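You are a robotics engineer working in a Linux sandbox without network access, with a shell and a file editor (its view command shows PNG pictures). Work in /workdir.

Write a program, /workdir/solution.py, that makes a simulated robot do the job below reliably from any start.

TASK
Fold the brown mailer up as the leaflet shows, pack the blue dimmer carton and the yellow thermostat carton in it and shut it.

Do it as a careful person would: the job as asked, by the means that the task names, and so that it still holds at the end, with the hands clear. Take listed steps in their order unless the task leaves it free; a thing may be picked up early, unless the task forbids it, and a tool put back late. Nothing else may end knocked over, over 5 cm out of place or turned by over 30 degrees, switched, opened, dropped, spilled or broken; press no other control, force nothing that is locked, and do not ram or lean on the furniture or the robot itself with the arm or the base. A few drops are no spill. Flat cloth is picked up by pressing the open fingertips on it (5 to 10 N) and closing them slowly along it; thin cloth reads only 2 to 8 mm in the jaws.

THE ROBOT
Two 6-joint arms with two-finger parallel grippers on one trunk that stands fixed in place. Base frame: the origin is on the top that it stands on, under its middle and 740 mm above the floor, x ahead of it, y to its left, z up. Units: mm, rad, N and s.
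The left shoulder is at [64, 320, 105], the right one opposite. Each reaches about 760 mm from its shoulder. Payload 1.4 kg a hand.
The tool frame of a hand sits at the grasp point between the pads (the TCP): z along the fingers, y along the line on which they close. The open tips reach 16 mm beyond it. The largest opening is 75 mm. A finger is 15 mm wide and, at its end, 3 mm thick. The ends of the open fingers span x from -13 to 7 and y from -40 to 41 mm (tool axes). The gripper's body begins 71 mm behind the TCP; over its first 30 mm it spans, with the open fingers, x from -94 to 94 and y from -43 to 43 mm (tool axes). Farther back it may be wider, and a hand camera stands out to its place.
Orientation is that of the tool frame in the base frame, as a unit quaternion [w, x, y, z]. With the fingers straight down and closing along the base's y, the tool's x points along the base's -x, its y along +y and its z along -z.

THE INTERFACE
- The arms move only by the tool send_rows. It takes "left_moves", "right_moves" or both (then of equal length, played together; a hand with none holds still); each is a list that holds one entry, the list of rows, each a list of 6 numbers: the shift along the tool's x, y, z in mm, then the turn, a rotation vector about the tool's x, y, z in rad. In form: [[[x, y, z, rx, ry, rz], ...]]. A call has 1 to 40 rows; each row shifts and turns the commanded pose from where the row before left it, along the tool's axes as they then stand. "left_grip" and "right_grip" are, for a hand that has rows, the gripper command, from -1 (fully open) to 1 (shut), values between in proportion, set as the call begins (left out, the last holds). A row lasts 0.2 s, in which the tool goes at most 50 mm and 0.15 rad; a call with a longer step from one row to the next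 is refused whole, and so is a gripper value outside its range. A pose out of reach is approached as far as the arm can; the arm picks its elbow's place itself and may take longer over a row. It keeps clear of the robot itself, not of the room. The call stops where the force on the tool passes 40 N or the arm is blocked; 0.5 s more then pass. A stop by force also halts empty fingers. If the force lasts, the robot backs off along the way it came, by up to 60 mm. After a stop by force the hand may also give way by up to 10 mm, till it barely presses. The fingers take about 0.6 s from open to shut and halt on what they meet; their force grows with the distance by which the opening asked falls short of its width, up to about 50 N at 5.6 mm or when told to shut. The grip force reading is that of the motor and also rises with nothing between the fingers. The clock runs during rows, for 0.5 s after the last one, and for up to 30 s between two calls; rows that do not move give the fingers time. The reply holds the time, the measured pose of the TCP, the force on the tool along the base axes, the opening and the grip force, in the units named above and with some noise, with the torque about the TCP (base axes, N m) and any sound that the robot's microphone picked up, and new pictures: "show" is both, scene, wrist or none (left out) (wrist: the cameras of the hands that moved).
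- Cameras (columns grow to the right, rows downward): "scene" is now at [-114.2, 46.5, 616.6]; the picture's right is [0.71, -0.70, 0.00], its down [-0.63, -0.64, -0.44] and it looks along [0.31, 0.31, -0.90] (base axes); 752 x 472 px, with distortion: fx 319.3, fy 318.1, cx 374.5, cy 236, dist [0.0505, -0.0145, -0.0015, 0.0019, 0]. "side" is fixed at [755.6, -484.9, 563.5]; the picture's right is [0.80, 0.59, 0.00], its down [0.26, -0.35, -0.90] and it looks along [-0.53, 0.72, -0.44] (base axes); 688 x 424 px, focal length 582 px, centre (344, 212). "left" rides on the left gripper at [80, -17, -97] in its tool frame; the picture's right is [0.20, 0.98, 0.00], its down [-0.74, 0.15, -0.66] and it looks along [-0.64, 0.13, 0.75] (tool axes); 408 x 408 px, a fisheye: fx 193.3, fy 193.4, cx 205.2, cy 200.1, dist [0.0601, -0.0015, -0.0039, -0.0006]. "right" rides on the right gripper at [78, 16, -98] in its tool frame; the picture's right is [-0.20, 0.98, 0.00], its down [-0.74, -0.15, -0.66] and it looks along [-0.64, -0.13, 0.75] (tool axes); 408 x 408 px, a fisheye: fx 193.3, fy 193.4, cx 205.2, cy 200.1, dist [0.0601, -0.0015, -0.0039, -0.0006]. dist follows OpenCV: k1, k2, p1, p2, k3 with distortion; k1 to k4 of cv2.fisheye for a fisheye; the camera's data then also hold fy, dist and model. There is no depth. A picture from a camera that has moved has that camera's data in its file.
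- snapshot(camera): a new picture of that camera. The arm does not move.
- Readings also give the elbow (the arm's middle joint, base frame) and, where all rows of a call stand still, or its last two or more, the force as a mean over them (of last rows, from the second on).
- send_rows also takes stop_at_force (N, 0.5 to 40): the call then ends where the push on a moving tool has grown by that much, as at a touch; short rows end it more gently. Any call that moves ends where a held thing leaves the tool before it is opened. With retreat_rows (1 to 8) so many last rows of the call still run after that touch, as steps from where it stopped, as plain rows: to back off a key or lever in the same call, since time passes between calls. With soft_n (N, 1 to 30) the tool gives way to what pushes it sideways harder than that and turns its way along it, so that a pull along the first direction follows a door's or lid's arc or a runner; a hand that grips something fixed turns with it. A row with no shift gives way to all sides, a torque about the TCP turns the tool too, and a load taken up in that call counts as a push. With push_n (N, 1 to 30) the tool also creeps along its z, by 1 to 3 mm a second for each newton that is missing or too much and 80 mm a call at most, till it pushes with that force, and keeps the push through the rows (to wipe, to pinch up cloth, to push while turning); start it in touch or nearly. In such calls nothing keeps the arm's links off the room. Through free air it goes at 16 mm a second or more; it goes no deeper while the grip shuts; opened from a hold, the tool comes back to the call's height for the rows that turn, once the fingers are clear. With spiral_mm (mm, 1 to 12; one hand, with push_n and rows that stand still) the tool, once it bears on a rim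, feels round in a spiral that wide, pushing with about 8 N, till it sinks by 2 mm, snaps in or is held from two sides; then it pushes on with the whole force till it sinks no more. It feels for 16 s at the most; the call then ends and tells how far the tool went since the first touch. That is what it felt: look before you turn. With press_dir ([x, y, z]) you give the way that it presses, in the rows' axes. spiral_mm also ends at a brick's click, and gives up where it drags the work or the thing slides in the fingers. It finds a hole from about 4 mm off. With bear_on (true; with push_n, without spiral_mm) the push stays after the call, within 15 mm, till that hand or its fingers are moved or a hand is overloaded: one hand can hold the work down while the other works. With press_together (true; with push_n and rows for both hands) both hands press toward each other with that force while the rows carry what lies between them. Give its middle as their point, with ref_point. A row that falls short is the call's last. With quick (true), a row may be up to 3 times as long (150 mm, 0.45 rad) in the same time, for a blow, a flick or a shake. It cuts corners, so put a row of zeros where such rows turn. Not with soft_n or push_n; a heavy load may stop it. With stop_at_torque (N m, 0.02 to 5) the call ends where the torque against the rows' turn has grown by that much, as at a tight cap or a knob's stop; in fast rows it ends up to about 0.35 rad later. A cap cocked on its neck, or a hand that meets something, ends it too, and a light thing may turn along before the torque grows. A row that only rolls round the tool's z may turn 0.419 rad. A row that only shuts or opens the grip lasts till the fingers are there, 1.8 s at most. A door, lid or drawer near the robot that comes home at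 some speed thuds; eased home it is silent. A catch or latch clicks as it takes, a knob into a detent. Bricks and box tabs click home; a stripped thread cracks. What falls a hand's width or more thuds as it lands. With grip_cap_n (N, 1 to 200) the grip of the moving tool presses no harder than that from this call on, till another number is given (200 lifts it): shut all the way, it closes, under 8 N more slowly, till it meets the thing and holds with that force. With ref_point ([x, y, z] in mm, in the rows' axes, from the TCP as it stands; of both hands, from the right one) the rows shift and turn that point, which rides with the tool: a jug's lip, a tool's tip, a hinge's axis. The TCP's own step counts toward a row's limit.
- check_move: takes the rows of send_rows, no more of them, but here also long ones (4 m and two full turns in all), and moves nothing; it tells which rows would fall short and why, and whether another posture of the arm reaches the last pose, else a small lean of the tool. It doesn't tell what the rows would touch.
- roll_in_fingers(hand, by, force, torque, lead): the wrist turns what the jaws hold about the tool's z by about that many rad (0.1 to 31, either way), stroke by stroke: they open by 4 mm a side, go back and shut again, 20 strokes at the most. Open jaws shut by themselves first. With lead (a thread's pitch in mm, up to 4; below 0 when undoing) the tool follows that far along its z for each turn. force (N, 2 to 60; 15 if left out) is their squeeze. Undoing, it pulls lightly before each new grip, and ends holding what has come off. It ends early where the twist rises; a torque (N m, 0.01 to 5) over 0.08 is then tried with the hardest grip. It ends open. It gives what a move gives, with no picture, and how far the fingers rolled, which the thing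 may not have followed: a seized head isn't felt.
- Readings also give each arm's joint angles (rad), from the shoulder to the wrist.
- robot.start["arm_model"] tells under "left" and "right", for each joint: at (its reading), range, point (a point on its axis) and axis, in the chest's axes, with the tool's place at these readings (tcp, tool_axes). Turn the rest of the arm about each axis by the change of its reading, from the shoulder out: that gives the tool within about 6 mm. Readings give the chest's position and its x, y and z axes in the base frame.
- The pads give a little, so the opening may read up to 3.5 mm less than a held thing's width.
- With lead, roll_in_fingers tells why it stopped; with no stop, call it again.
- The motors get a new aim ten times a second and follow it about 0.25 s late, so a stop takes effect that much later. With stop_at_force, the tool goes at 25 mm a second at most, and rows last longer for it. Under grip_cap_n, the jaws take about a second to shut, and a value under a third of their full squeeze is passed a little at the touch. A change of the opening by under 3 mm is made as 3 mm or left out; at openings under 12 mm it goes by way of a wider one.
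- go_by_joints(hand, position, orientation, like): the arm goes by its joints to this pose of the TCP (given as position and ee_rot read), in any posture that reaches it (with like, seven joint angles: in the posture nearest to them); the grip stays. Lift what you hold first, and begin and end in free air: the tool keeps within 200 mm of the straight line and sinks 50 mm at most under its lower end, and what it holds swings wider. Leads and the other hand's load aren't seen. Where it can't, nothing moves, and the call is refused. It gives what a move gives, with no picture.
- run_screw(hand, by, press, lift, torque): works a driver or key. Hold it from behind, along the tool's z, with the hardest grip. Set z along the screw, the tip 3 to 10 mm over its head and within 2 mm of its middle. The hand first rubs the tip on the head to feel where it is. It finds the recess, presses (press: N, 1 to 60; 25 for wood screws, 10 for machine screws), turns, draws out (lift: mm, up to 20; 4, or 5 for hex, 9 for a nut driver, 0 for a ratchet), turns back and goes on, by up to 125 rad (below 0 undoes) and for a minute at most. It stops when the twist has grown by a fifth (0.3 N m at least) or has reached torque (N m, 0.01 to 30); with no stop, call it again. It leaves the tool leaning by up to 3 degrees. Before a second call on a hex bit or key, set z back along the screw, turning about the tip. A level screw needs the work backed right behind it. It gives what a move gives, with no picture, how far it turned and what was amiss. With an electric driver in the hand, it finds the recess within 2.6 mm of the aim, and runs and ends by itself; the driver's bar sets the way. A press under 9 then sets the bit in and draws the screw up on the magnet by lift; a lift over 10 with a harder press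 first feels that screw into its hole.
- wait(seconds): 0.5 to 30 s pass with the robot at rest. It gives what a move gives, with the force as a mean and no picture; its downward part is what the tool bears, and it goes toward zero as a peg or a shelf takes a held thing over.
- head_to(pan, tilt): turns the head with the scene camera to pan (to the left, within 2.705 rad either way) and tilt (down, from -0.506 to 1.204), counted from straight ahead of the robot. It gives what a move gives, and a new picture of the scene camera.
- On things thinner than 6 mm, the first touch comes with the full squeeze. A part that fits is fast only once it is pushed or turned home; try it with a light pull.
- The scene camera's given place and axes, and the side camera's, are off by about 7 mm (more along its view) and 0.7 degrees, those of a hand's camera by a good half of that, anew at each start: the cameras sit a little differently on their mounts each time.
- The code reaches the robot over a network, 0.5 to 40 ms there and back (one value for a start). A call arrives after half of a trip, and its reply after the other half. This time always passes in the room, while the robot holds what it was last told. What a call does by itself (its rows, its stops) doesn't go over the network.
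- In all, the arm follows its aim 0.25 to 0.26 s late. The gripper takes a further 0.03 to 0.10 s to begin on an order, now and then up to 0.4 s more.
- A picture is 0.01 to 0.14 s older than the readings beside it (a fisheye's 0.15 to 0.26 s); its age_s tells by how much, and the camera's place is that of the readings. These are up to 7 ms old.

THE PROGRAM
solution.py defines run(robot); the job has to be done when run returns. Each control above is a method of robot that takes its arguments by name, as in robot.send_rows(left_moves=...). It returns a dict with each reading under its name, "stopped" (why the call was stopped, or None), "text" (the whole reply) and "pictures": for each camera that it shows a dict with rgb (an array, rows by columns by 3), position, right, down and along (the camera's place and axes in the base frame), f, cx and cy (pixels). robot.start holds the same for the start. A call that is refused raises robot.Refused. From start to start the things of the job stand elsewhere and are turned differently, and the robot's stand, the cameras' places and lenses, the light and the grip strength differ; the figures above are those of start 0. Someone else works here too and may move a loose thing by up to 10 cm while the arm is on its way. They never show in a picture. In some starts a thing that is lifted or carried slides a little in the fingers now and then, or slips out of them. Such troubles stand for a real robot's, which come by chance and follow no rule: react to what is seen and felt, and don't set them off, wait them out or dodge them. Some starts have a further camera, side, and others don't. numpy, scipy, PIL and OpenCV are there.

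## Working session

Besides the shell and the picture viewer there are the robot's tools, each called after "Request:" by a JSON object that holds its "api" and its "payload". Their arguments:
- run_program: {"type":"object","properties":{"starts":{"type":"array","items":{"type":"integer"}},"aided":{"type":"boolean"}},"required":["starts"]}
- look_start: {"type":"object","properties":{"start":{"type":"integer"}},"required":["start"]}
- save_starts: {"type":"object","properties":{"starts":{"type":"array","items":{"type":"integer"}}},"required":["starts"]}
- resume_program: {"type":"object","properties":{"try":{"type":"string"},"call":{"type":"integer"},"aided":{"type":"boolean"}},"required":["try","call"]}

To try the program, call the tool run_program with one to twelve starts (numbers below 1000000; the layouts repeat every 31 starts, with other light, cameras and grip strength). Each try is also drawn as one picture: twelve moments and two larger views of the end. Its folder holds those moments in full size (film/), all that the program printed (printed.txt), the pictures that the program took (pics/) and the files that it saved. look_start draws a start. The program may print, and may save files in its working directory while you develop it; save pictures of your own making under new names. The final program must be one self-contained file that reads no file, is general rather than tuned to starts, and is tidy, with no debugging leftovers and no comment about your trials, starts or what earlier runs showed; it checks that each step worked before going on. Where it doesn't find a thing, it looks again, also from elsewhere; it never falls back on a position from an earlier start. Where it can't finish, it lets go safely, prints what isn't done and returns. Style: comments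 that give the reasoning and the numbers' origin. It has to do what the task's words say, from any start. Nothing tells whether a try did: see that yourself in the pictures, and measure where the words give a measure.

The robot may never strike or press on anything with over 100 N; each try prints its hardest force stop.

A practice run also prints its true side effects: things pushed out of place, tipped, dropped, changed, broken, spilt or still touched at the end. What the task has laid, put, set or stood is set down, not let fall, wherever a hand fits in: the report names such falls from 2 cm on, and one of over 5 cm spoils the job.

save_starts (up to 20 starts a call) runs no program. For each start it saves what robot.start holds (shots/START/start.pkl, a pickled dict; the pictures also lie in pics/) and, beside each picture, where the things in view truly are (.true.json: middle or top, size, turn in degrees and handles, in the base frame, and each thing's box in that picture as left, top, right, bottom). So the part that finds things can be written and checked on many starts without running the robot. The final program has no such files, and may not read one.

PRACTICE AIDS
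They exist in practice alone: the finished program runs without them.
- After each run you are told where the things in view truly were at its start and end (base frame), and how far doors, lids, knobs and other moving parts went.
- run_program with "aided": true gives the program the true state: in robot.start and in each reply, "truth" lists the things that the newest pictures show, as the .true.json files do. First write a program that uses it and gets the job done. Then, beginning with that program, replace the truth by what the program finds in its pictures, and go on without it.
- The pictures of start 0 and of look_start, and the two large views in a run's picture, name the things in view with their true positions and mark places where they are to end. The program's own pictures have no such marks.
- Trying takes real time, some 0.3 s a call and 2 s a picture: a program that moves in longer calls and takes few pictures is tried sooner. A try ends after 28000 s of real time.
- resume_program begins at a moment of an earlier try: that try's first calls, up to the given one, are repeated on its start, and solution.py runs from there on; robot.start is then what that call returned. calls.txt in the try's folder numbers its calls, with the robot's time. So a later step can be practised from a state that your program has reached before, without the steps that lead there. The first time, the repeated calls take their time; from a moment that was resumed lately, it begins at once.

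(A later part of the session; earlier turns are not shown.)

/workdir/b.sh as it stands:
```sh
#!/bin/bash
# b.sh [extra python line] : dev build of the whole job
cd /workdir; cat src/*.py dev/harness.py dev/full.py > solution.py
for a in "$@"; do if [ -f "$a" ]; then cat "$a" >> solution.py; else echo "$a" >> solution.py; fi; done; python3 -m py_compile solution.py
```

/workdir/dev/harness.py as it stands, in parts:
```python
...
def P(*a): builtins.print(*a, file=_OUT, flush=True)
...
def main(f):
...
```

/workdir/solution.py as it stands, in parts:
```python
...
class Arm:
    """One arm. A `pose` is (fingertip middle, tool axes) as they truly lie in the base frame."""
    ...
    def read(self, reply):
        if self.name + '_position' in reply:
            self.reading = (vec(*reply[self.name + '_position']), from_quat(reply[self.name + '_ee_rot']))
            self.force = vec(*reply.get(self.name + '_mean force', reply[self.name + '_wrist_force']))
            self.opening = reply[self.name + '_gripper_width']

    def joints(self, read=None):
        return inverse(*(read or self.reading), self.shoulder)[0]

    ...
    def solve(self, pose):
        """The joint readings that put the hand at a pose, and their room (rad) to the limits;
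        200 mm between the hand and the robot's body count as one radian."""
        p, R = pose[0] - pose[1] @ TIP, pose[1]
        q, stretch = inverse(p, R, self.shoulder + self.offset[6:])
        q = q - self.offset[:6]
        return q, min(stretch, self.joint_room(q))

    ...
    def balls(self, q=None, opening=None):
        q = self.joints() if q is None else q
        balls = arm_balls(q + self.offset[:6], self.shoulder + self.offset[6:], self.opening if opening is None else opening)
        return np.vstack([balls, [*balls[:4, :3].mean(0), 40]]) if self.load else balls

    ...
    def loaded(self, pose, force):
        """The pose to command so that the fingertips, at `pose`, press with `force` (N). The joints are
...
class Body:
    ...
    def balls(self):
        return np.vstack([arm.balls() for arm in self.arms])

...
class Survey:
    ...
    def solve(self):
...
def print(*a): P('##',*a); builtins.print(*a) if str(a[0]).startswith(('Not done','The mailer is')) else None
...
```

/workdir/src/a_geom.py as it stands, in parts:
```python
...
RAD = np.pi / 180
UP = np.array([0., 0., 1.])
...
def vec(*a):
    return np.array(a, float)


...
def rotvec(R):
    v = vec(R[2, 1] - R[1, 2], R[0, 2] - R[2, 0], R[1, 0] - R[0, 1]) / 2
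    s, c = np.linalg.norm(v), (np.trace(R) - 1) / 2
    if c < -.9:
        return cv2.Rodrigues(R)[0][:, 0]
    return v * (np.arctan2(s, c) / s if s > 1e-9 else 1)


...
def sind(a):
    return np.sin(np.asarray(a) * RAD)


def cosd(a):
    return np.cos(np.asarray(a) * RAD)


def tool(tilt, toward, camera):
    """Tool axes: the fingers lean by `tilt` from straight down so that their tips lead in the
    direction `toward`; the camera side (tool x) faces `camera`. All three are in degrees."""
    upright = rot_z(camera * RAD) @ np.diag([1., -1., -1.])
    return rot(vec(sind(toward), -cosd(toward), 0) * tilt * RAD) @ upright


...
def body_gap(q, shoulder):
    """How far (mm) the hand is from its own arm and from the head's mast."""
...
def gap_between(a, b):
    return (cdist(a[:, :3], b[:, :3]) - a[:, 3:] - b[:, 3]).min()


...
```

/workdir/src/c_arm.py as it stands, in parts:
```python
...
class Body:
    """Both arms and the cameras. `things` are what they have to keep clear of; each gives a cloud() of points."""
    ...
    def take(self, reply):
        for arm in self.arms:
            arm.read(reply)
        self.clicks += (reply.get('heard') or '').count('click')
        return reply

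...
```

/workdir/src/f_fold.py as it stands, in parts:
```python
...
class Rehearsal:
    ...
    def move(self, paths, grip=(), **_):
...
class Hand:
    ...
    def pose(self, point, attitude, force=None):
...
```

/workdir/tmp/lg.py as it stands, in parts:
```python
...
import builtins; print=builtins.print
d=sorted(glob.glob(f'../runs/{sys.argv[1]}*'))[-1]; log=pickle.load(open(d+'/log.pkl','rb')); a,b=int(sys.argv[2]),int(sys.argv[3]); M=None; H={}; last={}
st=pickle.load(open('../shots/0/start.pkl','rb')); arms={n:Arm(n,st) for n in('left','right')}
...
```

```bash
cd /workdir; grep -n "JOINT_\|^def \|^[A-Z_]* =" src/a_geom.py; sed -n '/^def tool/,/^def /p;/^def body_gap/,/^def /p;/^def arm_balls/,/^def gap_between/p' src/a_geom.py; cat tmp/q.py | head -50
```

```text
12:RAD = np.pi / 180
13:UP = np.array([0., 0., 1.])
22:def vec(*a):
26:def unit(v):
30:def rot(w):
34:def rot_z(a):
38:def rotvec(R):
46:def from_quat(q):
51:def wrap(a):
55:def sind(a):
59:def cosd(a):
63:def tool(tilt, toward, camera):
74:JOINT_LOW = vec(-2.583, -1.536, .035, -1.536, -1.536, -2.059)
75:JOINT_HIGH = vec(3.019, 2.059, 3.054, 1.536, 1.536, 2.059)
76:JOINT_STIFFNESS = vec(80, 80, 80, 10, 10, 10) * 1e3      # N mm per rad, from sag under known pushes
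77:WRIST_TO_TCP = vec(44, 0, 166.3)
78:TIP = vec(0, 0, 16)                      # middle of the fingertips, in tool axes
81:def forward(q, shoulder):
89:def inverse(p, R, shoulder):
104:def to_segment(points, a, b):
111:HAND_BALLS = vec([88, 0, -108, 20], [17, 0, -112, 20], [-79, 50, -72, 15], [-79, -50, -72, 15], [0, 35, -15, 24],
115:def body_gap(q, shoulder):
125:def arm_balls(q, shoulder, opening):
142:def gap_between(a, b):
148:def tints(colour):
154:TOP_TINT = vec(-.19, .13)                # of the green top in neutral light; card is then at (0.18, 0.26)
157:def balanced(colour):
224:def remounted(given, shift):
230:def sample(image, uv, outside=0.):
234:def profiles(image, uv, normals, reach, outside=0.):
240:def peaks(s, strength, least):
def tool(tilt, toward, camera):
    """Tool axes: the fingers lean by `tilt` from straight down so that their tips lead in the
    direction `toward`; the camera side (tool x) faces `camera`. All three are in degrees."""
    upright = rot_z(camera * RAD) @ np.diag([1., -1., -1.])
    return rot(vec(sind(toward), -cosd(toward), 0) * tilt * RAD) @ upright


# ------------------------------------------------------------------ the arms' kinematics
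# Link lengths and ranges are those of robot.start["arm_model"]. The wrist axes are such that
# the inverse has a closed form, so every row can be checked before it is sent.

JOINT_LOW = vec(-2.583, -1.536, .035, -1.536, -1.536, -2.059)
JOINT_HIGH = vec(3.019, 2.059, 3.054, 1.536, 1.536, 2.059)
JOINT_STIFFNESS = vec(80, 80, 80, 10, 10, 10) * 1e3      # N mm per rad, from sag under known pushes
WRIST_TO_TCP = vec(44, 0, 166.3)
TIP = vec(0, 0, 16)                      # middle of the fingertips, in tool axes


def forward(q, shoulder):
def body_gap(q, shoulder):
    """How far (mm) the hand is from its own arm and from the head's mast."""
    p, R = forward(q, shoulder)
    balls, out = HAND_BALLS[:, :3] @ R.T + p, vec(np.cos(q[0]), np.sin(q[0]), 0)
    pivot = shoulder + 20 * out
    elbow = pivot + 264 * (np.sin(q[1]) * out + np.cos(q[1]) * UP)
    rods = ((shoulder - 105 * UP, pivot, 54), (pivot, elbow, 45), (vec(25, 0, 0), vec(-181, 0, 612), 50))
    return min((to_segment(balls, a, b) - HAND_BALLS[:, 3]).min() - radius for a, b, radius in rods)


def arm_balls(q, shoulder, opening):
def arm_balls(q, shoulder, opening):
    """Balls (x, y, z, radius) that wrap the whole arm: fingers, the plate that they run on, motor, camera, links."""
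    p, R = forward(q, shoulder)
    w, camera = opening / 2, -17 * np.sign(shoulder[1])
    half = vec([0, w + 1, 9, 7], [-7, w + 3, -8, 12], [-14, w + 5, -32, 18], [-10, w + 8, -56, 18], [-48, w + 5, -50, 16],
               [-80, 33, -82, 18], [-44, 33, -84, 18], [-8, 33, -84, 18], [-78, 10, -72, 18])
    hand = np.vstack([np.stack([half, half * [1, -1, 1, 1]], 1).reshape(-1, 4), [-44, 0, -120, 32], [-44, 0, -162, 34],
                      [10, camera * .4, -118, 12], [35, camera * .6, -114, 12], [60, camera * .8, -110, 12],
                      [86, camera, -104, 17]])
    out = vec(np.cos(q[0]), np.sin(q[0]), 0)
    upper, fore, last = (np.sin(a) * out + np.cos(a) * UP for a in np.cumsum(q[1:4]))
    wrist = p - R @ WRIST_TO_TCP
    links = [wrist - 74 * last - u * fore for u in np.linspace(0, 245, 8)] + [wrist + 58 * np.cross(last, np.cross(UP, out))]
    links += [shoulder + 20 * out + u * upper for u in np.linspace(0, 264, 7)]
    return np.vstack([np.c_[hand[:, :3] @ R.T + p, hand[:, 3]], np.c_[links, np.repeat([36, 45], [8, 8])]])


def gap_between(a, b):
import sys,os; os.environ['W']='1'; sys.argv=sys.argv[:2]
exec(open('/workdir/tmp/dry.py').read().split("def one(st)")[0])
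import builtins
st=int(sys.argv[1]); F=Fake(st); S._OUT=sys.stdout; spy=S.Spy(F); job=S.Job(spy); v=job.body.head_view(); M=S.find_blank([v]); job.room=S.Room([v],[M])
for c in job.cartons: t=F.T[c.name]; c.pose=S.vec(*t['centre'][:2],(t['yaw']+90)*S.RAD); c.foot=8
job.know(M); np.set_printoptions(precision=0,suppress=True)
_g=S.Rehearsal.gaps
def gaps(s,p):
    d,i=s.obstacles.query(p); k=d.argmin(); S.NEAR=(p[k],s.obstacles.data[i[k]]); return _g(s,p)
S.Rehearsal.gaps=gaps
_s2=S.Rehearsal.suffer
def test(acts,*poses):
    for p in poses:
        S.NEAR=None; c=job.strain(acts,9,S.vec(p[0],p[1],p[2]*S.RAD)); w=S.WHY; job.strain(acts,w[0]-.02,S.vec(p[0],p[1],p[2]*S.RAD)); print(p,w,S.NEAR if 'gaps' in w[2] else '')
exec(sys.stdin.read())
```

View /workdir/runs/084_start22/film.png

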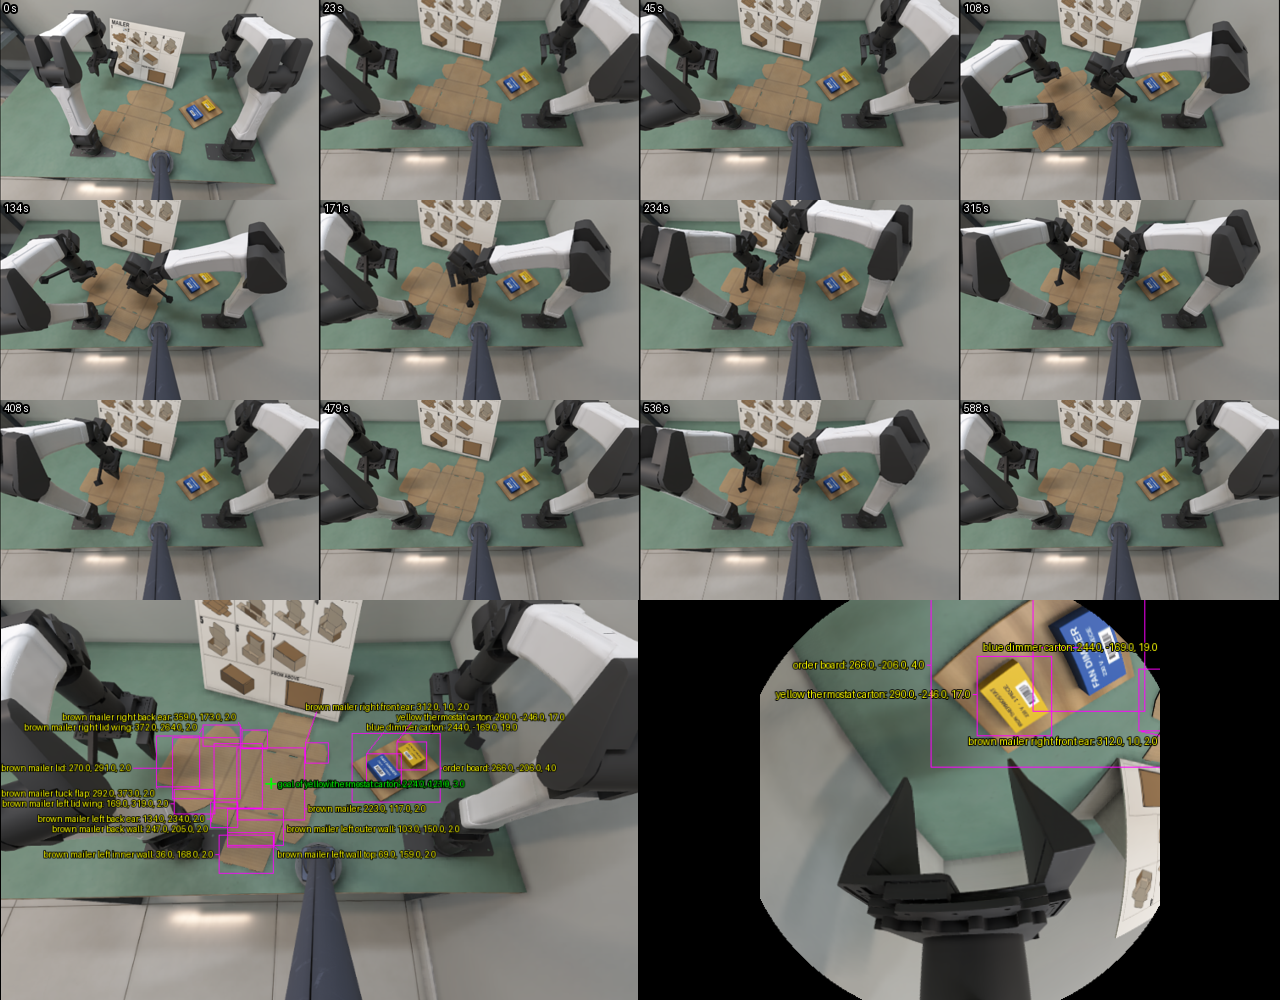

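```bash
cd /workdir; ./b.sh; echo 22; python3 tmp/lg.py 084_start22 90 106; echo 8ok; grep "== " runs/084_start8/out.txt | head -3; cat > tmp/lg2.sh <<'E'
E
sed -i "s/d=sorted(glob.glob(f'..\/runs\/{sys.argv\[1\]}\*'))\[-1\]/d=(glob.glob(f'..\/runs\/{sys.argv[1]}') or sorted(glob.glob(f'..\/runs\/{sys.argv[1]}*')))[-1]/" tmp/lg.py; echo 2; python3 tmp/lg.py 084_start2 107 124; python3 tmp/lg.py 084_start2 163 174; echo 4; python3 tmp/lg.py 084_start4 267 283
```

```text
22
90 t217  | l 13,93,51 e-7,2,2 F-1,1,-0 w0 | r 11,-63,43 e2,18,-5 F-1,0,-0 w0 | M=225,105,-15  
91 t220  | r 54,-132,38 e5,21,-8 F1,3,-0 w0 |   
92 t221 head |   
93 t223  | l 14,91,16 e-6,0,4 F1,1,3 w0 |   
94 t225  | l 10,91,3 e21,-3,28 F2,6,23 w0 |   
95 t226  | r 54,-115,4 e5,22,-5 F0,-3,2 w0 |   
96 t228  | r 54,-114,1 e5,23,10 F1,-1,12 w0 |   
97 t232  | r 69,-28,22 e3,21,0 F2,4,-2 w0 |   
98 t234  | r 63,-5,129 e2,12,6 F-1,-4,-2 w0 |   
99 t238  | r 55,-122,22 e6,23,-4 F1,1,0 w0 |   
100 t238  | r 56,-116,5 e7,21,-4 F0,0,0 w0 |   
101 t240  | r 57,-114,1 e7,24,10 F2,1,12 w0 |   
102 t244  | r 71,-30,22 e6,19,0 F1,3,0 w0 |   
103 t246  | r 64,-6,128 e3,12,5 F-3,-10,-4 w0 |   
104 t250  | r 55,-123,22 e6,22,-4 F0,1,0 w0 |   
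105 t251  | r 56,-115,5 e7,22,-4 F1,-1,1 w0 |   
106 t252  | r 56,-115,1 e7,22,10 F1,-1,11 w0 |   
8ok
== 58 t122 raise the back wall #1
== 91 t211 raise the front wall #1
== 118 t299 fold the left ears in #1
2
107 t268  | l 9,93,43 e-10,2,-6 F-3,1,0 w0 | r 197,-31,45 e-1,-4,-5 F0,0,-2 w0 | M=210,17,-27  
108 t272  | r 48,-155,46 e2,-2,-1 F1,0,0 w0 |   
109 t273 head |   
110 t274  | l 11,91,8 e-8,0,-4 F2,-1,3 w0 |   
111 t277  | l 6,91,-1 e22,-9,34 F3,4,28 w0 |   
112 t278  | r 47,-141,10 e0,-4,1 F0,1,1 w0 |   
113 t280  | r 47,-141,-0 e0,-4,9 F0,-2,11 w0 |   
114 t284  | r 48,-124,2 e-16,-78,-24 F0,-10,4 w0 |   
115 t286  | r 49,-93,116 e-10,-66,-13 F1,-13,4 w0 | M=216,27,-27 tilt36 low=4 row=4 bw=36 fw=9  
116 t289  | r 48,-152,25 e2,-3,-1 F0,2,1 w0 | M=212,20,-27 tilt20 low=3 row=3 bw=20 fw=1  
117 t293  | r 44,-105,23 e-3,-9,-7 F0,-7,1 w50 | M=213,21,-27 tilt24 lfe=-12 bw=24 fw=3  
118 t296  | r 45,-78,96 e-2,-11,-12 F0,-3,0 w50 | M=220,34,-27 tilt49 row=2 lfe=-13 bw=48 fw=5  
119 t297  | r 46,-77,86 e-1,-6,-7 F-1,2,2 w0 | M=216,27,-27 tilt37 bw=37 fw=4  
120 t298  | r 45,-81,80 e-1,-5,-6 F-2,0,-2 w0 | M=215,26,-27 tilt35 bw=35  
121 t299  | r 45,-83,80 e-1,-5,-6 F-1,0,1 w20 | M=216,28,-27 tilt39 row=3 bw=38  
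122 t301  | r 38,-113,128 e0,-3,-3 F0,0,-1 w20 | M=212,19,-27 tilt21 bw=21 fw=1  
123 t303  | l 9,87,4 e4,-1,6 F0,2,7 w0 | low=2 row=2  
124 t304  | l 10,78,7 e4,-9,9 F2,1,8 w20 | M=212,20,-27 tilt21  
163 t409  | l -7,306,105 e-7,2,-5 F-2,-2,0 w0 | M=206,27,-26 tilt26 low=1 row=1 lfe=-6 bw=25 fw=1  
164 t412  | r 52,-127,114 e2,-4,-0 F0,4,4 w50 | lfe=-13  
165 t413 head |   
166 t416  | r 49,-87,81 e-1,-5,-5 F0,-2,-1 w50 |   
167 t417  | r 49,-69,89 e-1,-5,-5 F0,-1,-1 w50 | M=208,30,-26 tilt28 bw=28  
168 t419  | r 50,-81,80 e2,1,5 F-1,1,2 w2 g60 | M=209,32,-25 tilt29 bw=29 fw=8  
169 t422  | r 49,-88,23 e9,23,31 F0,2,5 w2 g60 | M=209,25,-26 row=0 lfe=24 bw=26 fw=39  
170 t423  | r 48,-86,23 e11,55,46 F0,-4,12 w2 g59 | M=213,29,-26 lfe=7 fw=52  
171 t426  | l -25,251,25 e-10,1,-5 F4,6,-2 w50 |   
172 t429  | l -21,188,124 e-5,3,-7 F2,3,1 w50 | l=5 tf=1 bw=49  
173 t431  | l -21,196,114 e-5,0,-3 F0,-1,1 w0 | l=4 bw=41  
174 t432  | r 49,-82,29 e1,4,6 F1,-1,3 w2 g60 | M=213,30,-26  
4
267 t670  | l -254,-16,42 e-8,-7,-5 F0,-3,-1 w0 | M=327,-60,-101 lfe=82 lbe=81 fw=58 rfe=80 bw=75 llw=1 l=-1 rbe=82 tf=-1  
268 t673  | r 39,-6,86 e4,-1,-3 F1,-1,-0 w0 |   
269 t674 head |   
270 t676  | r 25,-5,11 e1,0,-1 F1,2,4 w0 |   
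271 t680  | r 30,-8,-0 e-54,39,41 F1,-3,18 w0 | M=327,-61,-101 fw=59  
272 t681  | l -242,-15,5 e-5,-6,-4 F-1,-5,1 w0 | M=327,-60,-101  
273 t683  | l -241,-14,-0 e-4,-5,9 F0,4,11 w0 |   
274 t686  | l -223,-13,1 e-48,-7,-1 F-9,0,8 w0 | M=327,-61,-101  
275 t687  | l -214,-13,34 e-54,-7,-12 F-11,0,2 w0 | liw=15 lwt=14  
276 t690  | l -249,-14,22 e-3,-5,-4 F1,0,0 w0 | liw=-1 lwt=-1 low=1  
277 t693  | l -206,-10,23 e-13,-1,-7 F-4,-4,4 w50 |   
278 t695  | l -203,-1,22 e-31,8,-17 F-11,2,3 w50 g2 |   
279 t696  | l -194,-12,13 e-6,-3,-8 F-2,0,2 w0 | M=327,-62,-101 liw=0 lwt=0 low=0  
280 t697  | l -195,-17,6 e-1,-6,-7 F-1,4,-0 w0 |   
281 t699  | l -189,-17,14 e5,-6,1 F0,1,2 w20 |   
282 t700  | l -234,-28,50 e2,-7,-7 F1,0,-1 w20 |   
283 t702  | r 26,-7,3 e-3,3,3 F1,1,3 w0 |   
```

```bash
cd /workdir; cat > tmp/x2.py <<'E'
from scipy.spatial.transform import Rotation as _R
def _exp(r):
    b=Body(r); r.body=b; a=b.right
    def show(tag):
        p,R=a.reading; c,C=a.command; P(tag,(p-c).round(1),(rotvec(R@C.T)/RAD).round(1))
    def goto(pose): b.move({a:pose},rest=3)
    A=(vec(300,-300,110),tool(10,0,180)); B=(vec(250,-120,60),tool(0,0,120)); C=(vec(400,-330,60),tool(30,0,180))
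    show('start')
    for n,p in (('A',A),('B',B),('A',A),('C',C),('A',A)): goto(p); show(n)
    rep=r.check_move(right_moves=[[[0,0,10,0,0,0]]]); P(rep['text'][:600], [k for k in rep])
    def gbj():
        c,Cm=a.command; q=_R.from_matrix(Cm).as_quat()
        like=[float(v) for v in r.log[-1]['reply'].get('right_joint angles') or r.log[-2]['reply']['right_joint angles']]
        rep=b.take(r.go_by_joints(hand='right',position=[float(v) for v in c],orientation=[float(v) for v in (q[3],*q[:3])],like=like)); P(rep['text'][:300].replace('\n',' | '),rep['t']); show('gbj')
    goto(A); gbj()
    for n,p in (('B',B),('A',A),('C',C),('A',A)): goto(p); show(n)
    try: b.move({a:[(vec(300,-300,-5),tool(25,0,180)),(vec(420,-300,-30),tool(25,0,180))]})
    except Trouble as t: P(t)
    P(r.log[-1]['reply']['text'][:900].replace('\n',' | '))
    b.move({a:(a.pose()[0]+60*UP,a.pose()[1])})
    for n,p in (('A',A),('B',B),('A',A)): goto(p); show(n)
    gbj()
    for n,p in (('B',B),('A',A),('C',C),('A',A)): goto(p); show(n)
run=main(_exp)
E
./b.sh tmp/x2.py; for s in 8 6 0 25 5 11 3 4; do n=$(grep -m1 "== .*raise the back" runs/084_start$s/out.txt | cut -d' ' -f2); echo -n "$s: "; python3 tmp/lg.py 084_start$s $((n+8)) $((n+10)) | cut -d'|' -f2- | tr '\n' ' ' | cut -c1-330; echo; done
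```

```text
8:  l -54,-123,2 e16,-61,-11 F-1,-11,1 w0 | r -17,91,-2 e-31,-11,37 F-1,4,24 w0 | M=281,-26,-168    l -54,-94,118 e10,-57,-1 F1,-11,4 w0 | M=284,-38,-168 tilt37 low=3 row=3 fw=9 bw=36    l -55,-148,25 e0,-1,-1 F-1,2,1 w0 | M=281,-27,-168 tilt7 low=1 row=1 fw=0 bw=7   

6:  l -55,-120,2 e19,-63,-15 F-1,-9,5 w0 | r -21,93,-3 e-33,-10,41 F1,5,22 w0 | M=285,-6,-163    l -57,-89,120 e11,-55,-1 F1,-10,4 w0 | M=289,-18,-163 tilt38 fw=10 row=3 low=3 bw=37    l -55,-143,27 e-1,0,1 F-2,2,1 w0 | M=286,-6,-163 tilt8 fw=0 row=1 low=2 bw=8   

0:  l -55,-123,2 e15,-64,-15 F-1,-9,3 w0 | r -18,92,-2 e-33,-11,40 F-1,3,22 w0 | M=286,-21,-166    l -57,-90,118 e9,-56,-3 F1,-11,6 w0 | M=289,-32,-166 tilt37 row=2 bw=37 fw=9    l -52,-144,26 e0,1,-0 F-3,1,0 w0 | M=286,-21,-166 tilt8 row=1 bw=8 fw=0   

25:  l 18,95,-2 e32,-11,41 F-1,4,22 w0 | r 55,-121,2 e-16,-63,-14 F0,-8,2 w0 | M=287,12,-14 row=-1    r 58,-88,120 e-9,-54,-1 F0,-11,5 w0 | M=290,24,-14 tilt38 fw=10 bw=38 low=2    r 52,-141,27 e-1,1,1 F-3,-3,-1 w0 | M=287,12,-14 tilt8 fw=0 bw=8 low=1   

5:  l -57,-120,2 e16,-64,-15 F0,-11,4 w0 | r -17,95,-2 e-32,-8,41 F0,4,22 w0 | M=280,-17,-165    l -57,-89,120 e10,-54,-2 F2,-13,2 w0 | M=283,-30,-166 tilt38 fw=10 row=3 low=3 bw=38    l -55,-145,25 e-1,-1,-1 F-1,1,2 w0 | M=280,-18,-166 tilt7 fw=0 row=1 low=1 bw=7   

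11:  l -52,-120,2 e19,-63,-14 F-2,-10,4 w0 | r -19,95,0 e-36,-8,45 F1,5,24 w0 | M=281,-15,-165    l -53,-89,120 e12,-56,-1 F3,-12,4 w0 | M=284,-27,-165 tilt38 fw=9 row=2 bw=38    l -53,-140,26 e0,2,-0 F-1,1,0 w0 | M=281,-15,-165 tilt8 fw=0 row=1 bw=8   

3:  l -60,-120,2 e8,-60,-7 F-2,-8,4 w0 | r -20,90,-2 e-30,-15,35 F1,5,20 w0 | M=309,-59,-175    l -61,-89,121 e3,-55,6 F-8,-3,10 w0 | M=310,-71,-175 tilt38 fw=9 bw=38 row=4    l -59,-142,27 e-1,0,1 F-1,2,0 w0 | M=309,-59,-175 tilt8 fw=0 bw=8 row=1   

4:  l -57,-120,2 e8,-55,-5 F-1,-11,5 w0 | r -22,95,-1 e-29,-23,38 F-2,4,21 w0 | M=300,-26,176    l -58,-89,118 e6,-51,3 F2,-10,5 w0 | M=299,-38,176 tilt37 low=3 fw=9 bw=37 row=3    l -56,-143,27 e0,0,1 F-2,1,1 w0 | M=300,-26,176 tilt7 low=1 fw=0 bw=7   
```

Request:
{"api": "run_program", "payload": {"starts": [8], "aided": true}}

```text
start 8: the program ran to its end; ended at 48 s after 22 calls; force stops 1, the hardest at 45 N; side effects: none; picture: runs/087_start8/film.png
truly, at the start (base frame, mm): brown mailer middle [219.0, 135.0, 2.0], turned 94.0 degrees; blue dimmer carton middle [252.0, 468.0, 19.0], turned 48.0 degrees; brown mailer inside top [215.0, 135.0, 3.0], turned 94.0 degrees; yellow thermostat carton middle [185.0, 528.0, 17.0], turned 48.0 degrees; order board middle [220.0, 497.0, 4.0], turned 48.0 degrees; brown mailer left inner wall middle [233.0, -59.0, 2.0], turned to 0.0 degrees (shut 90.0, open 0.0); brown mailer left wall top middle [230.0, -25.0, 2.0], turned to 0.0 degrees (shut 90.0, open 0.0); brown mailer left front ear middle [316.0, 25.0, 2.0], turned to -0.0 degrees (shut 90.0, open 0.0); brown mailer left outer wall middle [228.0, 10.0, 2.0], turned to -0.0 degrees (shut 90.0, open 0.0); brown mailer right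 inner wall middle [205.0, 328.0, 2.0], turned to 0.0 degrees (shut 90.0, open 0.0); brown mailer right wall top middle [207.0, 294.0, 2.0], turned to 0.0 degrees (shut 90.0, open 0.0); brown mailer left back ear middle [138.0, 12.0, 2.0], turned to 0.0 degrees (shut 90.0, open 0.0); brown mailer right back ear middle [122.0, 244.0, 2.0], turned to 0.0 degrees (shut 90.0, open 0.0); brown mailer right outer wall middle [210.0, 259.0, 2.0], turned to -0.0 degrees (shut 90.0, open 0.0)
truly, at the end (base frame, mm): brown mailer middle [219.0, 135.0, 2.0], turned 94.0 degrees; blue dimmer carton middle [252.0, 468.0, 19.0], turned 48.0 degrees; brown mailer inside top [215.0, 135.0, 3.0], turned 94.0 degrees; yellow thermostat carton middle [185.0, 528.0, 17.0], turned 48.0 degrees; order board middle [220.0, 497.0, 4.0], turned 48.0 degrees; brown mailer left inner wall middle [233.0, -59.0, 2.0], turned to 0.0 degrees (shut 90.0, open 0.0); brown mailer left wall top middle [230.0, -25.0, 2.0], turned to 0.0 degrees (shut 90.0, open 0.0); brown mailer left outer wall middle [228.0, 10.0, 2.0], turned to -0.0 degrees (shut 90.0, open 0.0); brown mailer left front ear middle [316.0, 25.0, 2.0], turned to -0.0 degrees (shut 90.0, open 0.0); brown mailer left back ear middle [138.0, 12.0, 2.0], turned to 0.0 degrees (shut 90.0, open 0.0); brown mailer right inner wall middle [205.0, 328.0, 2.0], turned to 0.0 degrees (shut 90.0, open 0.0); brown mailer right wall top middle [207.0, 294.0, 2.0], turned to 0.0 degrees (shut 90.0, open 0.0); brown mailer left lid wing middle [47.0, 17.0, 2.0], turned to 0.0 degrees (shut 90.0, open 0.0); brown mailer right back ear middle [122.0, 244.0, 2.0], turned to 0.0 degrees (shut 90.0, open 0.0); brown mailer right outer wall middle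 [210.0, 259.0, 2.0], turned to -0.0 degrees (shut 90.0, open 0.0)
truly, parts that move: brown mailer left inner wall turns from 90 (shut) to 0 (open) degrees: 0 at the start, 0 to 0 on the way, 0 at the end; brown mailer left wall top turns from 90 (shut) to 0 (open) degrees: 0 at the start, 0 to 0 on the way, 0 at the end; brown mailer left front ear turns from 90 (shut) to 0 (open) degrees: -0 at the start, -0 to -0 on the way, -0 at the end; brown mailer left outer wall turns from 90 (shut) to 0 (open) degrees: -0 at the start, -0 to -0 on the way, -0 at the end; brown mailer right inner wall turns from 90 (shut) to 0 (open) degrees: 0 at the start, 0 to 0 on the way, 0 at the end; brown mailer right wall top turns from 90 (shut) to 0 (open) degrees: 0 at the start, 0 to 0 on the way, 0 at the end; brown mailer left back ear turns from 90 (shut) to 0 (open) degrees: 0 at the start, 0 to 0 on the way, 0 at the end; brown mailer right back ear turns from 90 (shut) to 0 (open) degrees: 0 at the start, 0 to 0 on the way, 0 at the end
```

```bash
cd /workdir; cat runs/087_start8/out.txt | cut -c1-1100
```

```text
start [0. 0. 0.] [0. 0. 0.]
A [ 0.1  0.8 -0.1] [-0.   0.5  0.2]
B [-0.8 -2.8  0.6] [-0.4  0.2 -0. ]
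A [-0.6  0.2 -1.5] [-0.2  0.1  0.2]
C [-0.2 -0.3  2. ] [-0.3 -0.3 -0.2]
A [ 0.6 -0.7 -1.7] [-0.1  0.1  0.3]
every row is in reach ['stopped', 'text', 'every row is in reach', 'truth', 'pictures']
t: 14.5 | left_position: [83.9, 642.4, 128.8] | left_ee_rot: [-0.006, -0.002, 1.0, 0.006] | left_wrist_force: [0.9, 1.2, -0.3] | left_moment: [0.05, 0.01, -0.01] | left_gripper_width: 75.1 | left_gripper_force: 0.1 | left_joint angles: [-1.368, 0.29, 0.0, 1.48, 1.363, 1.585, -1.365] | left_elbow: [78.9, 393.0, 358. 14.5
gbj [-0.2 -0.1 -1.6] [ 0.1  0.1 -0.2]
B [ 0.4 -1.3  1.7] [ 0.  -0.2 -0.1]
A [ 0.5  0.3 -0.2] [-0.2 -0.1  0.1]
C [-0.8  0.4  2.2] [-0.1  0.1 -0.3]
A [-0.2 -1.  -2.1] [0.2 0.1 0. ]
  !! call 13 : stopped in row 9 (right hand): the force on the tool passed its limit at 45 N (the readings are from after the stop); the commanded pose is now the measured one
stopped in row 9 (right hand): the force on the tool passed its limit at 45 N (the readings are from after the stop); the commanded pose is now the measured one
t: 27.4 | left_position: [84.0, 642.4, 128.9] | left_ee_rot: [-0.006, -0.002, 1.0, 0.006] | left_wrist_force: [-0.4, 0.8, 0.5] | left_moment: [0.01, 0.01, 0.02] | left_gripper_width: 75.1 | left_gripper_force: 0.1 | left_joint angles: [-1.368, 0.29, 0.0, 1.48, 1.363, 1.585, -1.365] | left_elbow: [78.9, 393.0, 358.0] | right_position: [273.6, -300.0, 17.5] | right_ee_rot: [0.089, 0.018, 0.996, -0.003] | right_wrist_force: [-2.0, 0.9, 5.5] | right_moment: [-0.33, 0.18, -0.15] | right_gripper_width: 74.7 | right_gripper_force: 0.1 | right_joint angles: [0.0, -0.131, 0.0, 2.372, 0.724, 1.58, 0.037] | right_elbow: [45.2, -299.9, 367.1] | right joints allow a turn about the tool's z of: [2.094, -2.269] | chest position: [-0.2, 0.1, 105.1] | chest axes: [[1.0, 0.0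, 0.0001], [0.0, 1.0, -0.0001], [-0.0001, 0.0001, 1.0]] | head pan, tilt: [0.621, 0.925] | stops so far: 1, the hardest at 45 N | stopped in row 9 (right hand): the force on the
A [12.9  0.1  0.5] [ 0.1 -5.7  0.2]
B [17.1 -1.8 -1.3] [ 0.1 -5.9  0.8]
A [12.9  0.2 -0.5] [-0.1 -5.5  0.3]
t: 37.4 | left_position: [83.6, 642.4, 128.8] | left_ee_rot: [-0.006, -0.003, 1.0, 0.006] | left_wrist_force: [-0.3, -0.3, -0.3] | left_moment: [0.02, -0.01, 0.01] | left_gripper_width: 75.1 | left_gripper_force: 0.2 | left_joint angles: [-1.368, 0.29, 0.0, 1.48, 1.363, 1.585, -1.365] | left_elbow: [78.9, 393.0, 35 37.4
gbj [ 0.1  0.6 -0.7] [-0.4 -0.2  0.2]
B [ 0.8 -1.1  1.9] [-0.2 -0.   0.4]
A [-0.6  0.1 -1.6] [-0.4  0.   0.1]
C [ 0.6 -0.3  1.9] [-0.3 -0.  -0.3]
A [ 0.8 -0.6 -2.6] [0.2 0.2 0.1]
calls 22 t 47.8 cpu 0 01:38:16
```

```bash
cd /workdir; sed -n 1,62p src/a_geom.py; cat > tmp/t1.py <<'E'
import sys,pickle,os; sys.path.insert(0,'/workdir'); os.chdir('/workdir/tmp')
from solution import *
import builtins; print=builtins.print
st=pickle.load(open('../shots/0/start.pkl','rb')); arm=Arm('right',st)
for turn in (0,90):
  print('turn',turn)
  for r in (220,280,340,400,460,520,580,640):
    s=f'{r}: '
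    for tilt in (-10,0,8,15,22,30,38,45,52):
        az=40; p=arm.shoulder*(1,1,0)+vec(r*cosd(az),r*sind(az),4); pose=p,tool(tilt,az,az+180+turn)
        if arm.solve(pose)[1]<.06: s+=f'{tilt:3d}    --    '; continue
        g=lambda mu:(pose[0]-arm.loaded(pose,mu*vec(cosd(az),sind(az),0)-UP)[0])[2]
        s+=f'{tilt:3d} {g(0):4.1f}/{g(.85):4.1f} '
    print(s)
E
python3 tmp/t1.py
```

```text
import re
from contextlib import contextmanager, suppress
from functools import partial

import cv2
import numpy as np
from scipy.ndimage import map_coordinates
from scipy.optimize import least_squares, minimize
from scipy.spatial import cKDTree
from scipy.spatial.distance import cdist

RAD = np.pi / 180
UP = np.array([0., 0., 1.])


class Trouble(Exception):
    """A step could not be done; the text says which."""


# ------------------------------------------------------------------ geometry

def vec(*a):
    return np.array(a, float)


def unit(v):
    return np.asarray(v, float) / np.linalg.norm(v)


def rot(w):
    return cv2.Rodrigues(np.array(w, float))[0]


def rot_z(a):
    return rot([0, 0, a])


def rotvec(R):
    v = vec(R[2, 1] - R[1, 2], R[0, 2] - R[2, 0], R[1, 0] - R[0, 1]) / 2
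    s, c = np.linalg.norm(v), (np.trace(R) - 1) / 2
    if c < -.9:
        return cv2.Rodrigues(R)[0][:, 0]
    return v * (np.arctan2(s, c) / s if s > 1e-9 else 1)


def from_quat(q):
    v = np.array(q[1:], float)
    return rot(unit(v) * 2 * np.arctan2(np.linalg.norm(v), q[0]))


def wrap(a):
    return (a + np.pi) % (2 * np.pi) - np.pi


def sind(a):
    return np.sin(np.asarray(a) * RAD)


def cosd(a):
    return np.cos(np.asarray(a) * RAD)


turn 0
220: -10  1.5/ 2.5   0  1.1/ 1.1   8  1.1/ 0.2  15    --     22    --     30    --     38    --     45    --     52    --    
280: -10  1.9/ 2.8   0  1.5/ 1.4   8  1.5/ 0.4  15  1.7/-0.1  22  2.1/-0.4  30  2.9/-0.5  38  3.8/-0.1  45  4.7/ 0.5  52  5.7/ 1.2 
340: -10  2.4/ 3.2   0  2.0/ 1.8   8  1.9/ 0.9  15  2.1/ 0.3  22  2.6/-0.1  30  3.3/-0.1  38  4.2/ 0.2  45  5.0/ 0.7  52  5.9/ 1.4 
400: -10  2.9/ 3.8   0  2.5/ 2.4   8  2.5/ 1.4  15  2.7/ 0.8  22  3.1/ 0.5  30  3.8/ 0.4  38  4.7/ 0.6  45  5.5/ 1.1  52  6.4/ 1.8 
460: -10    --      0    --      8  3.2/ 2.1  15  3.4/ 1.5  22  3.8/ 1.1  30  4.5/ 1.0  38  5.4/ 1.3  45  6.2/ 1.8  52  7.1/ 2.4 
520: -10    --      0    --      8    --     15  4.1/ 2.3  22  4.6/ 1.9  30  5.3/ 1.8  38  6.2/ 2.1  45  7.0/ 2.6  52  7.9/ 3.2 
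580: -10    --      0    --      8    --     15    --     22    --     30  6.1/ 2.8  38  7.1/ 3.0  45  8.0/ 3.5  52  8.9/ 4.2 
640: -10    --      0    --      8    --     15    --     22    --     30    --     38    --     45  9.0/ 4.6  52  9.9/ 5.3 
turn 90
220: -10  1.3/ 1.3   0  1.3/ 0.2   8  1.6/-0.3  15  2.0/-0.5  22  2.6/-0.4  30  3.5/ 0.1  38  4.3/ 0.8  45    --     52    --    
280: -10  1.6/ 1.6   0  1.6/ 0.5   8  1.9/-0.1  15  2.4/-0.3  22  3.0/-0.2  30  3.8/ 0.1  38  4.7/ 0.8  45  5.4/ 1.5  52    --    
340: -10  2.1/ 2.0   0  2.1/ 0.9   8  2.4/ 0.3  15  2.8/ 0.1  22  3.4/ 0.1  30  4.2/ 0.4  38  5.1/ 1.0  45  5.8/ 1.7  52  6.4/ 2.4 
400: -10  2.7/ 2.6   0  2.7/ 1.4   8  3.0/ 0.9  15  3.4/ 0.6  22  4.0/ 0.6  30  4.8/ 0.9  38  5.7/ 1.5  45  6.5/ 2.2  52  7.1/ 2.9 
460: -10    --      0  3.3/ 2.1   8  3.6/ 1.5  15  4.1/ 1.3  22  4.7/ 1.3  30  5.5/ 1.5  38  6.4/ 2.1  45  7.2/ 2.8  52  7.9/ 3.6 
520: -10    --      0    --      8  4.4/ 2.4  15  4.9/ 2.1  22  5.5/ 2.1  30  6.4/ 2.3  38  7.3/ 2.9  45  8.1/ 3.6  52  8.9/ 4.5 
580: -10    --      0    --      8    --     15    --     22  6.4/ 3.0  30  7.3/ 3.3  38  8.3/ 3.9  45  9.1/ 4.6  52  9.9/ 5.4 
640: -10    --      0    --      8    --     15    --     22    --     30    --     38  9.3/ 5.0  45 10.2/ 5.7  52 11.0/ 6.6 
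```

```bash
cd /workdir; cat > tmp/t2.py <<'E'
import sys,pickle,os; sys.path.insert(0,'/workdir'); os.chdir('/workdir/tmp')
from solution import *
import builtins; print=builtins.print
np.set_printoptions(precision=2)
st=pickle.load(open('../shots/0/start.pkl','rb'))
for run,n in (('3',25),('4',25),('11',156),('11',39),('3',166),('4',127),('7',233),('7',241)):
    L=pickle.load(open(f'../runs/084_start{run}/log.pkl','rb')); e=L[n]; r=e['reply']
    print(run,n,[l for l in r['text'].split('\n') if 'reach' in l or 'stopped' in l][0][:170])
    A={}
    for nm in ('left','right'):
        a=A[nm]=Arm(nm,st); a.read(r); a.offset=e['cmd'][nm][1]; a.command=e['cmd'][nm][0]; q=a.joints(); p,R=a.reading
        print('  ',nm,p.round(),'z',R[:,2],'x',R[:,0],'q',q,'gap',round(body_gap(q,a.shoulder)),'w',a.opening,'cmd',a.command[0].round(),'elbow',r[nm+'_elbow'])
    l,rr=A.values(); print('   between',round(gap_between(l.balls(),rr.balls())),'cmd',round(gap_between(l.balls(l.joints(l.command)),rr.balls(rr.joints(rr.command)))))
E
python3 tmp/t2.py; sed -n 108,114p src/a_geom.py
```

```text
3 25 right hand out of reach, approached as far as the arm can: row 23 (row 23: the arm would meet the robot's body; short by 10.0 mm and 0.087 rad)
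   left [230. 398. 126.] z [ 0.15  0.09 -0.98] x [-0.99  0.01 -0.15] q [ 0.42 -0.3   2.07  1.2  -0.02  0.42] gap 56 w 75.0 cmd [228. 399. 126.] elbow [5.9, 275.9, 356.9]
   right [  92. -152.   73.] z [ 0.03  0.2  -0.98] x [ 0.89 -0.46 -0.06] q [ 1.67 -0.61  2.47  1.09  0.05 -1.  ] gap 21 w 0.0 cmd [  69. -150.   69.] elbow [72.0, -432.1, 320.9]
   between 301 cmd 309
4 25 right hand out of reach, approached as far as the arm can: row 23 (row 23: the arm would meet the robot's body; short by 4.0 mm and 0.035 rad)
   left [230. 398. 127.] z [ 0.15  0.08 -0.99] x [-0.99  0.01 -0.15] q [ 0.42 -0.3   2.06  1.21 -0.02  0.42] gap 56 w 75.0 cmd [228. 399. 126.] elbow [5.9, 275.8, 357.1]
   right [ 116. -163.   68.] z [ 0.07  0.17 -0.98] x [ 0.9  -0.44 -0.01] q [ 1.53 -0.64  2.5   1.11  0.07 -1.16] gap 18 w 0.0 cmd [ 114. -161.   68.] elbow [54.9, -437.0, 317.1]
   between 312 cmd 311
11 156 right hand out of reach, approached as far as the arm can: row 5 (row 5: the arm would meet the robot's body; short by 9.0 mm and 0.0 rad)
   left [279.  33.  17.] z [ 0.22 -0.33 -0.92] x [-0.97 -0.08 -0.21] q [-0.75  0.14  2.17  0.43  0.09 -0.81] gap 109 w 0.0 cmd [244.  88. -29.] elbow [100.9, 262.0, 366.8]
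   right [ 202. -167.   43.] z [ 0.57  0.43 -0.7 ] x [-0.8   0.09 -0.59] q [ 0.6  -1.02  2.85  0.51 -0.04  0.55] gap 12 w 0.0 cmd [ 183. -124.   36.] elbow [-107.9, -416.1, 244.1]
   between 183 cmd 160
11 39 stopped in row 10 (right hand): the arm was blocked (hand on something outside); the commanded pose is now the measured one
   left [242. 158.  21.] z [ 0.13 -0.09 -0.99] x [-0.11  0.99 -0.11] q [-0.8  -0.09  2.33  0.74 -0.03  0.65] gap 74 w 0.0 cmd [195.  18.  10.] elbow [57.1, 303.0, 368.0]
   right [238. -59.  21.] z [ 0.05  0.14 -0.99] x [-0.53 -0.84 -0.15] q [ 0.92  0.21  2.    0.79 -0.04 -0.08] gap 104 w 0.0 cmd [ 330. -134.    9.] elbow [106.1, -239.9, 363.0]
   between -2 cmd 75
3 166 stopped in row 7 (left hand): the arm was blocked (forearm on something outside); the commanded pose is now the measured one
   left [210. 118.  45.] z [ 0.56 -0.44 -0.7 ] x [-0.82 -0.16 -0.55] q [-0.83 -0.75  2.8   0.3  -0.11 -0.8 ] gap 61 w 0.0 cmd [192.  73.  37.] elbow [-48.0, 416.9, 299.2]
   right [275. -78.  32.] z [ 0.28  0.4  -0.87] x [-0.96  0.13 -0.25] q [ 0.62 -0.08  2.36  0.38 -0.17  0.73] gap 123 w 0.0 cmd [ 234. -133.  -17.] elbow [59.9, -299.8, 368.0]
   between 181 cmd 159
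4 127 left hand out of reach, approached as far as the arm can: row 1 (row 1: the arm would meet the other arm; short by 6.0 mm and 0.035 rad)
   left [350.   4.  53.] z [ 0.03 -0.73 -0.68] x [-1.    0.03 -0.07] q [-0.49  0.36  1.92  0.36  0.68 -0.61] gap 188 w 0.0 cmd [322.   2. -19.] elbow [161.0, 245.9, 352.1]
   right [219. -25.  21.] z [ 0.34 -0.02 -0.94] x [-0.94  0.09 -0.34] q [1.09 0.18 2.03 0.78 0.32 1.16] gap 31 w 0.0 cmd [197. -40. -19.] elbow [91.0, -240.0, 364.8]
   between 28 cmd 19
7 233 left hand out of reach, approached as far as the arm can: row 1 (row 1: the arm would meet the other arm; short by 4.0 mm and 0.017 rad)
   left [315.  50.  44.] z [ 0.23 -0.65 -0.72] x [-0.96 -0.26 -0.08] q [-0.47  0.07  2.33  0.13  0.5  -0.86] gap 158 w 0.0 cmd [294.  65. -15.] elbow [92.9, 283.1, 368.0]
   right [191. -14.  16.] z [ 0.3   0.08 -0.95] x [-0.91 -0.27 -0.31] q [1.17 0.18 2.06 0.71 0.25 0.86] gap 22 w 0.0 cmd [178. -44. -24.] elbow [85.9, -238.9, 365.1]
   between 26 cmd 24
7 241 right hand out of reach, approached as far as the arm can: row 20 (row 20: the arm can't take that pose from this posture; short by 7.0 mm and 0.017 rad)
   left [230. 396. 123.] z [ 0.16  0.11 -0.98] x [-0.99  0.05 -0.15] q [ 0.38 -0.32  2.09  1.18 -0.05  0.42] gap 55 w 74.5 cmd [230. 400. 125.] elbow [0.9, 276.1, 355.0]
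   right [ 223. -252.  430.] z [ 0.98  0.17 -0.1 ] x [-0.17  0.49 -0.85] q [-0.19 -0.89  1.63  0.95 -0.35  0.5 ] gap 158 w 74.9 cmd [ 253. -381.  175.] elbow [-121.0, -261.2, 271.1]
   between 442 cmd 472

# Balls round the hand's camera, rack ends, fingertips and wrist (tool axes, radius); their sizes and
# those of the robot's foot, upper arm and mast are fitted to what check_move refuses.
HAND_BALLS = vec([88, 0, -108, 20], [17, 0, -112, 20], [-79, 50, -72, 15], [-79, -50, -72, 15], [0, 35, -15, 24],
                 [0, -35, -15, 24], [-60, 0, -157, 40])
```

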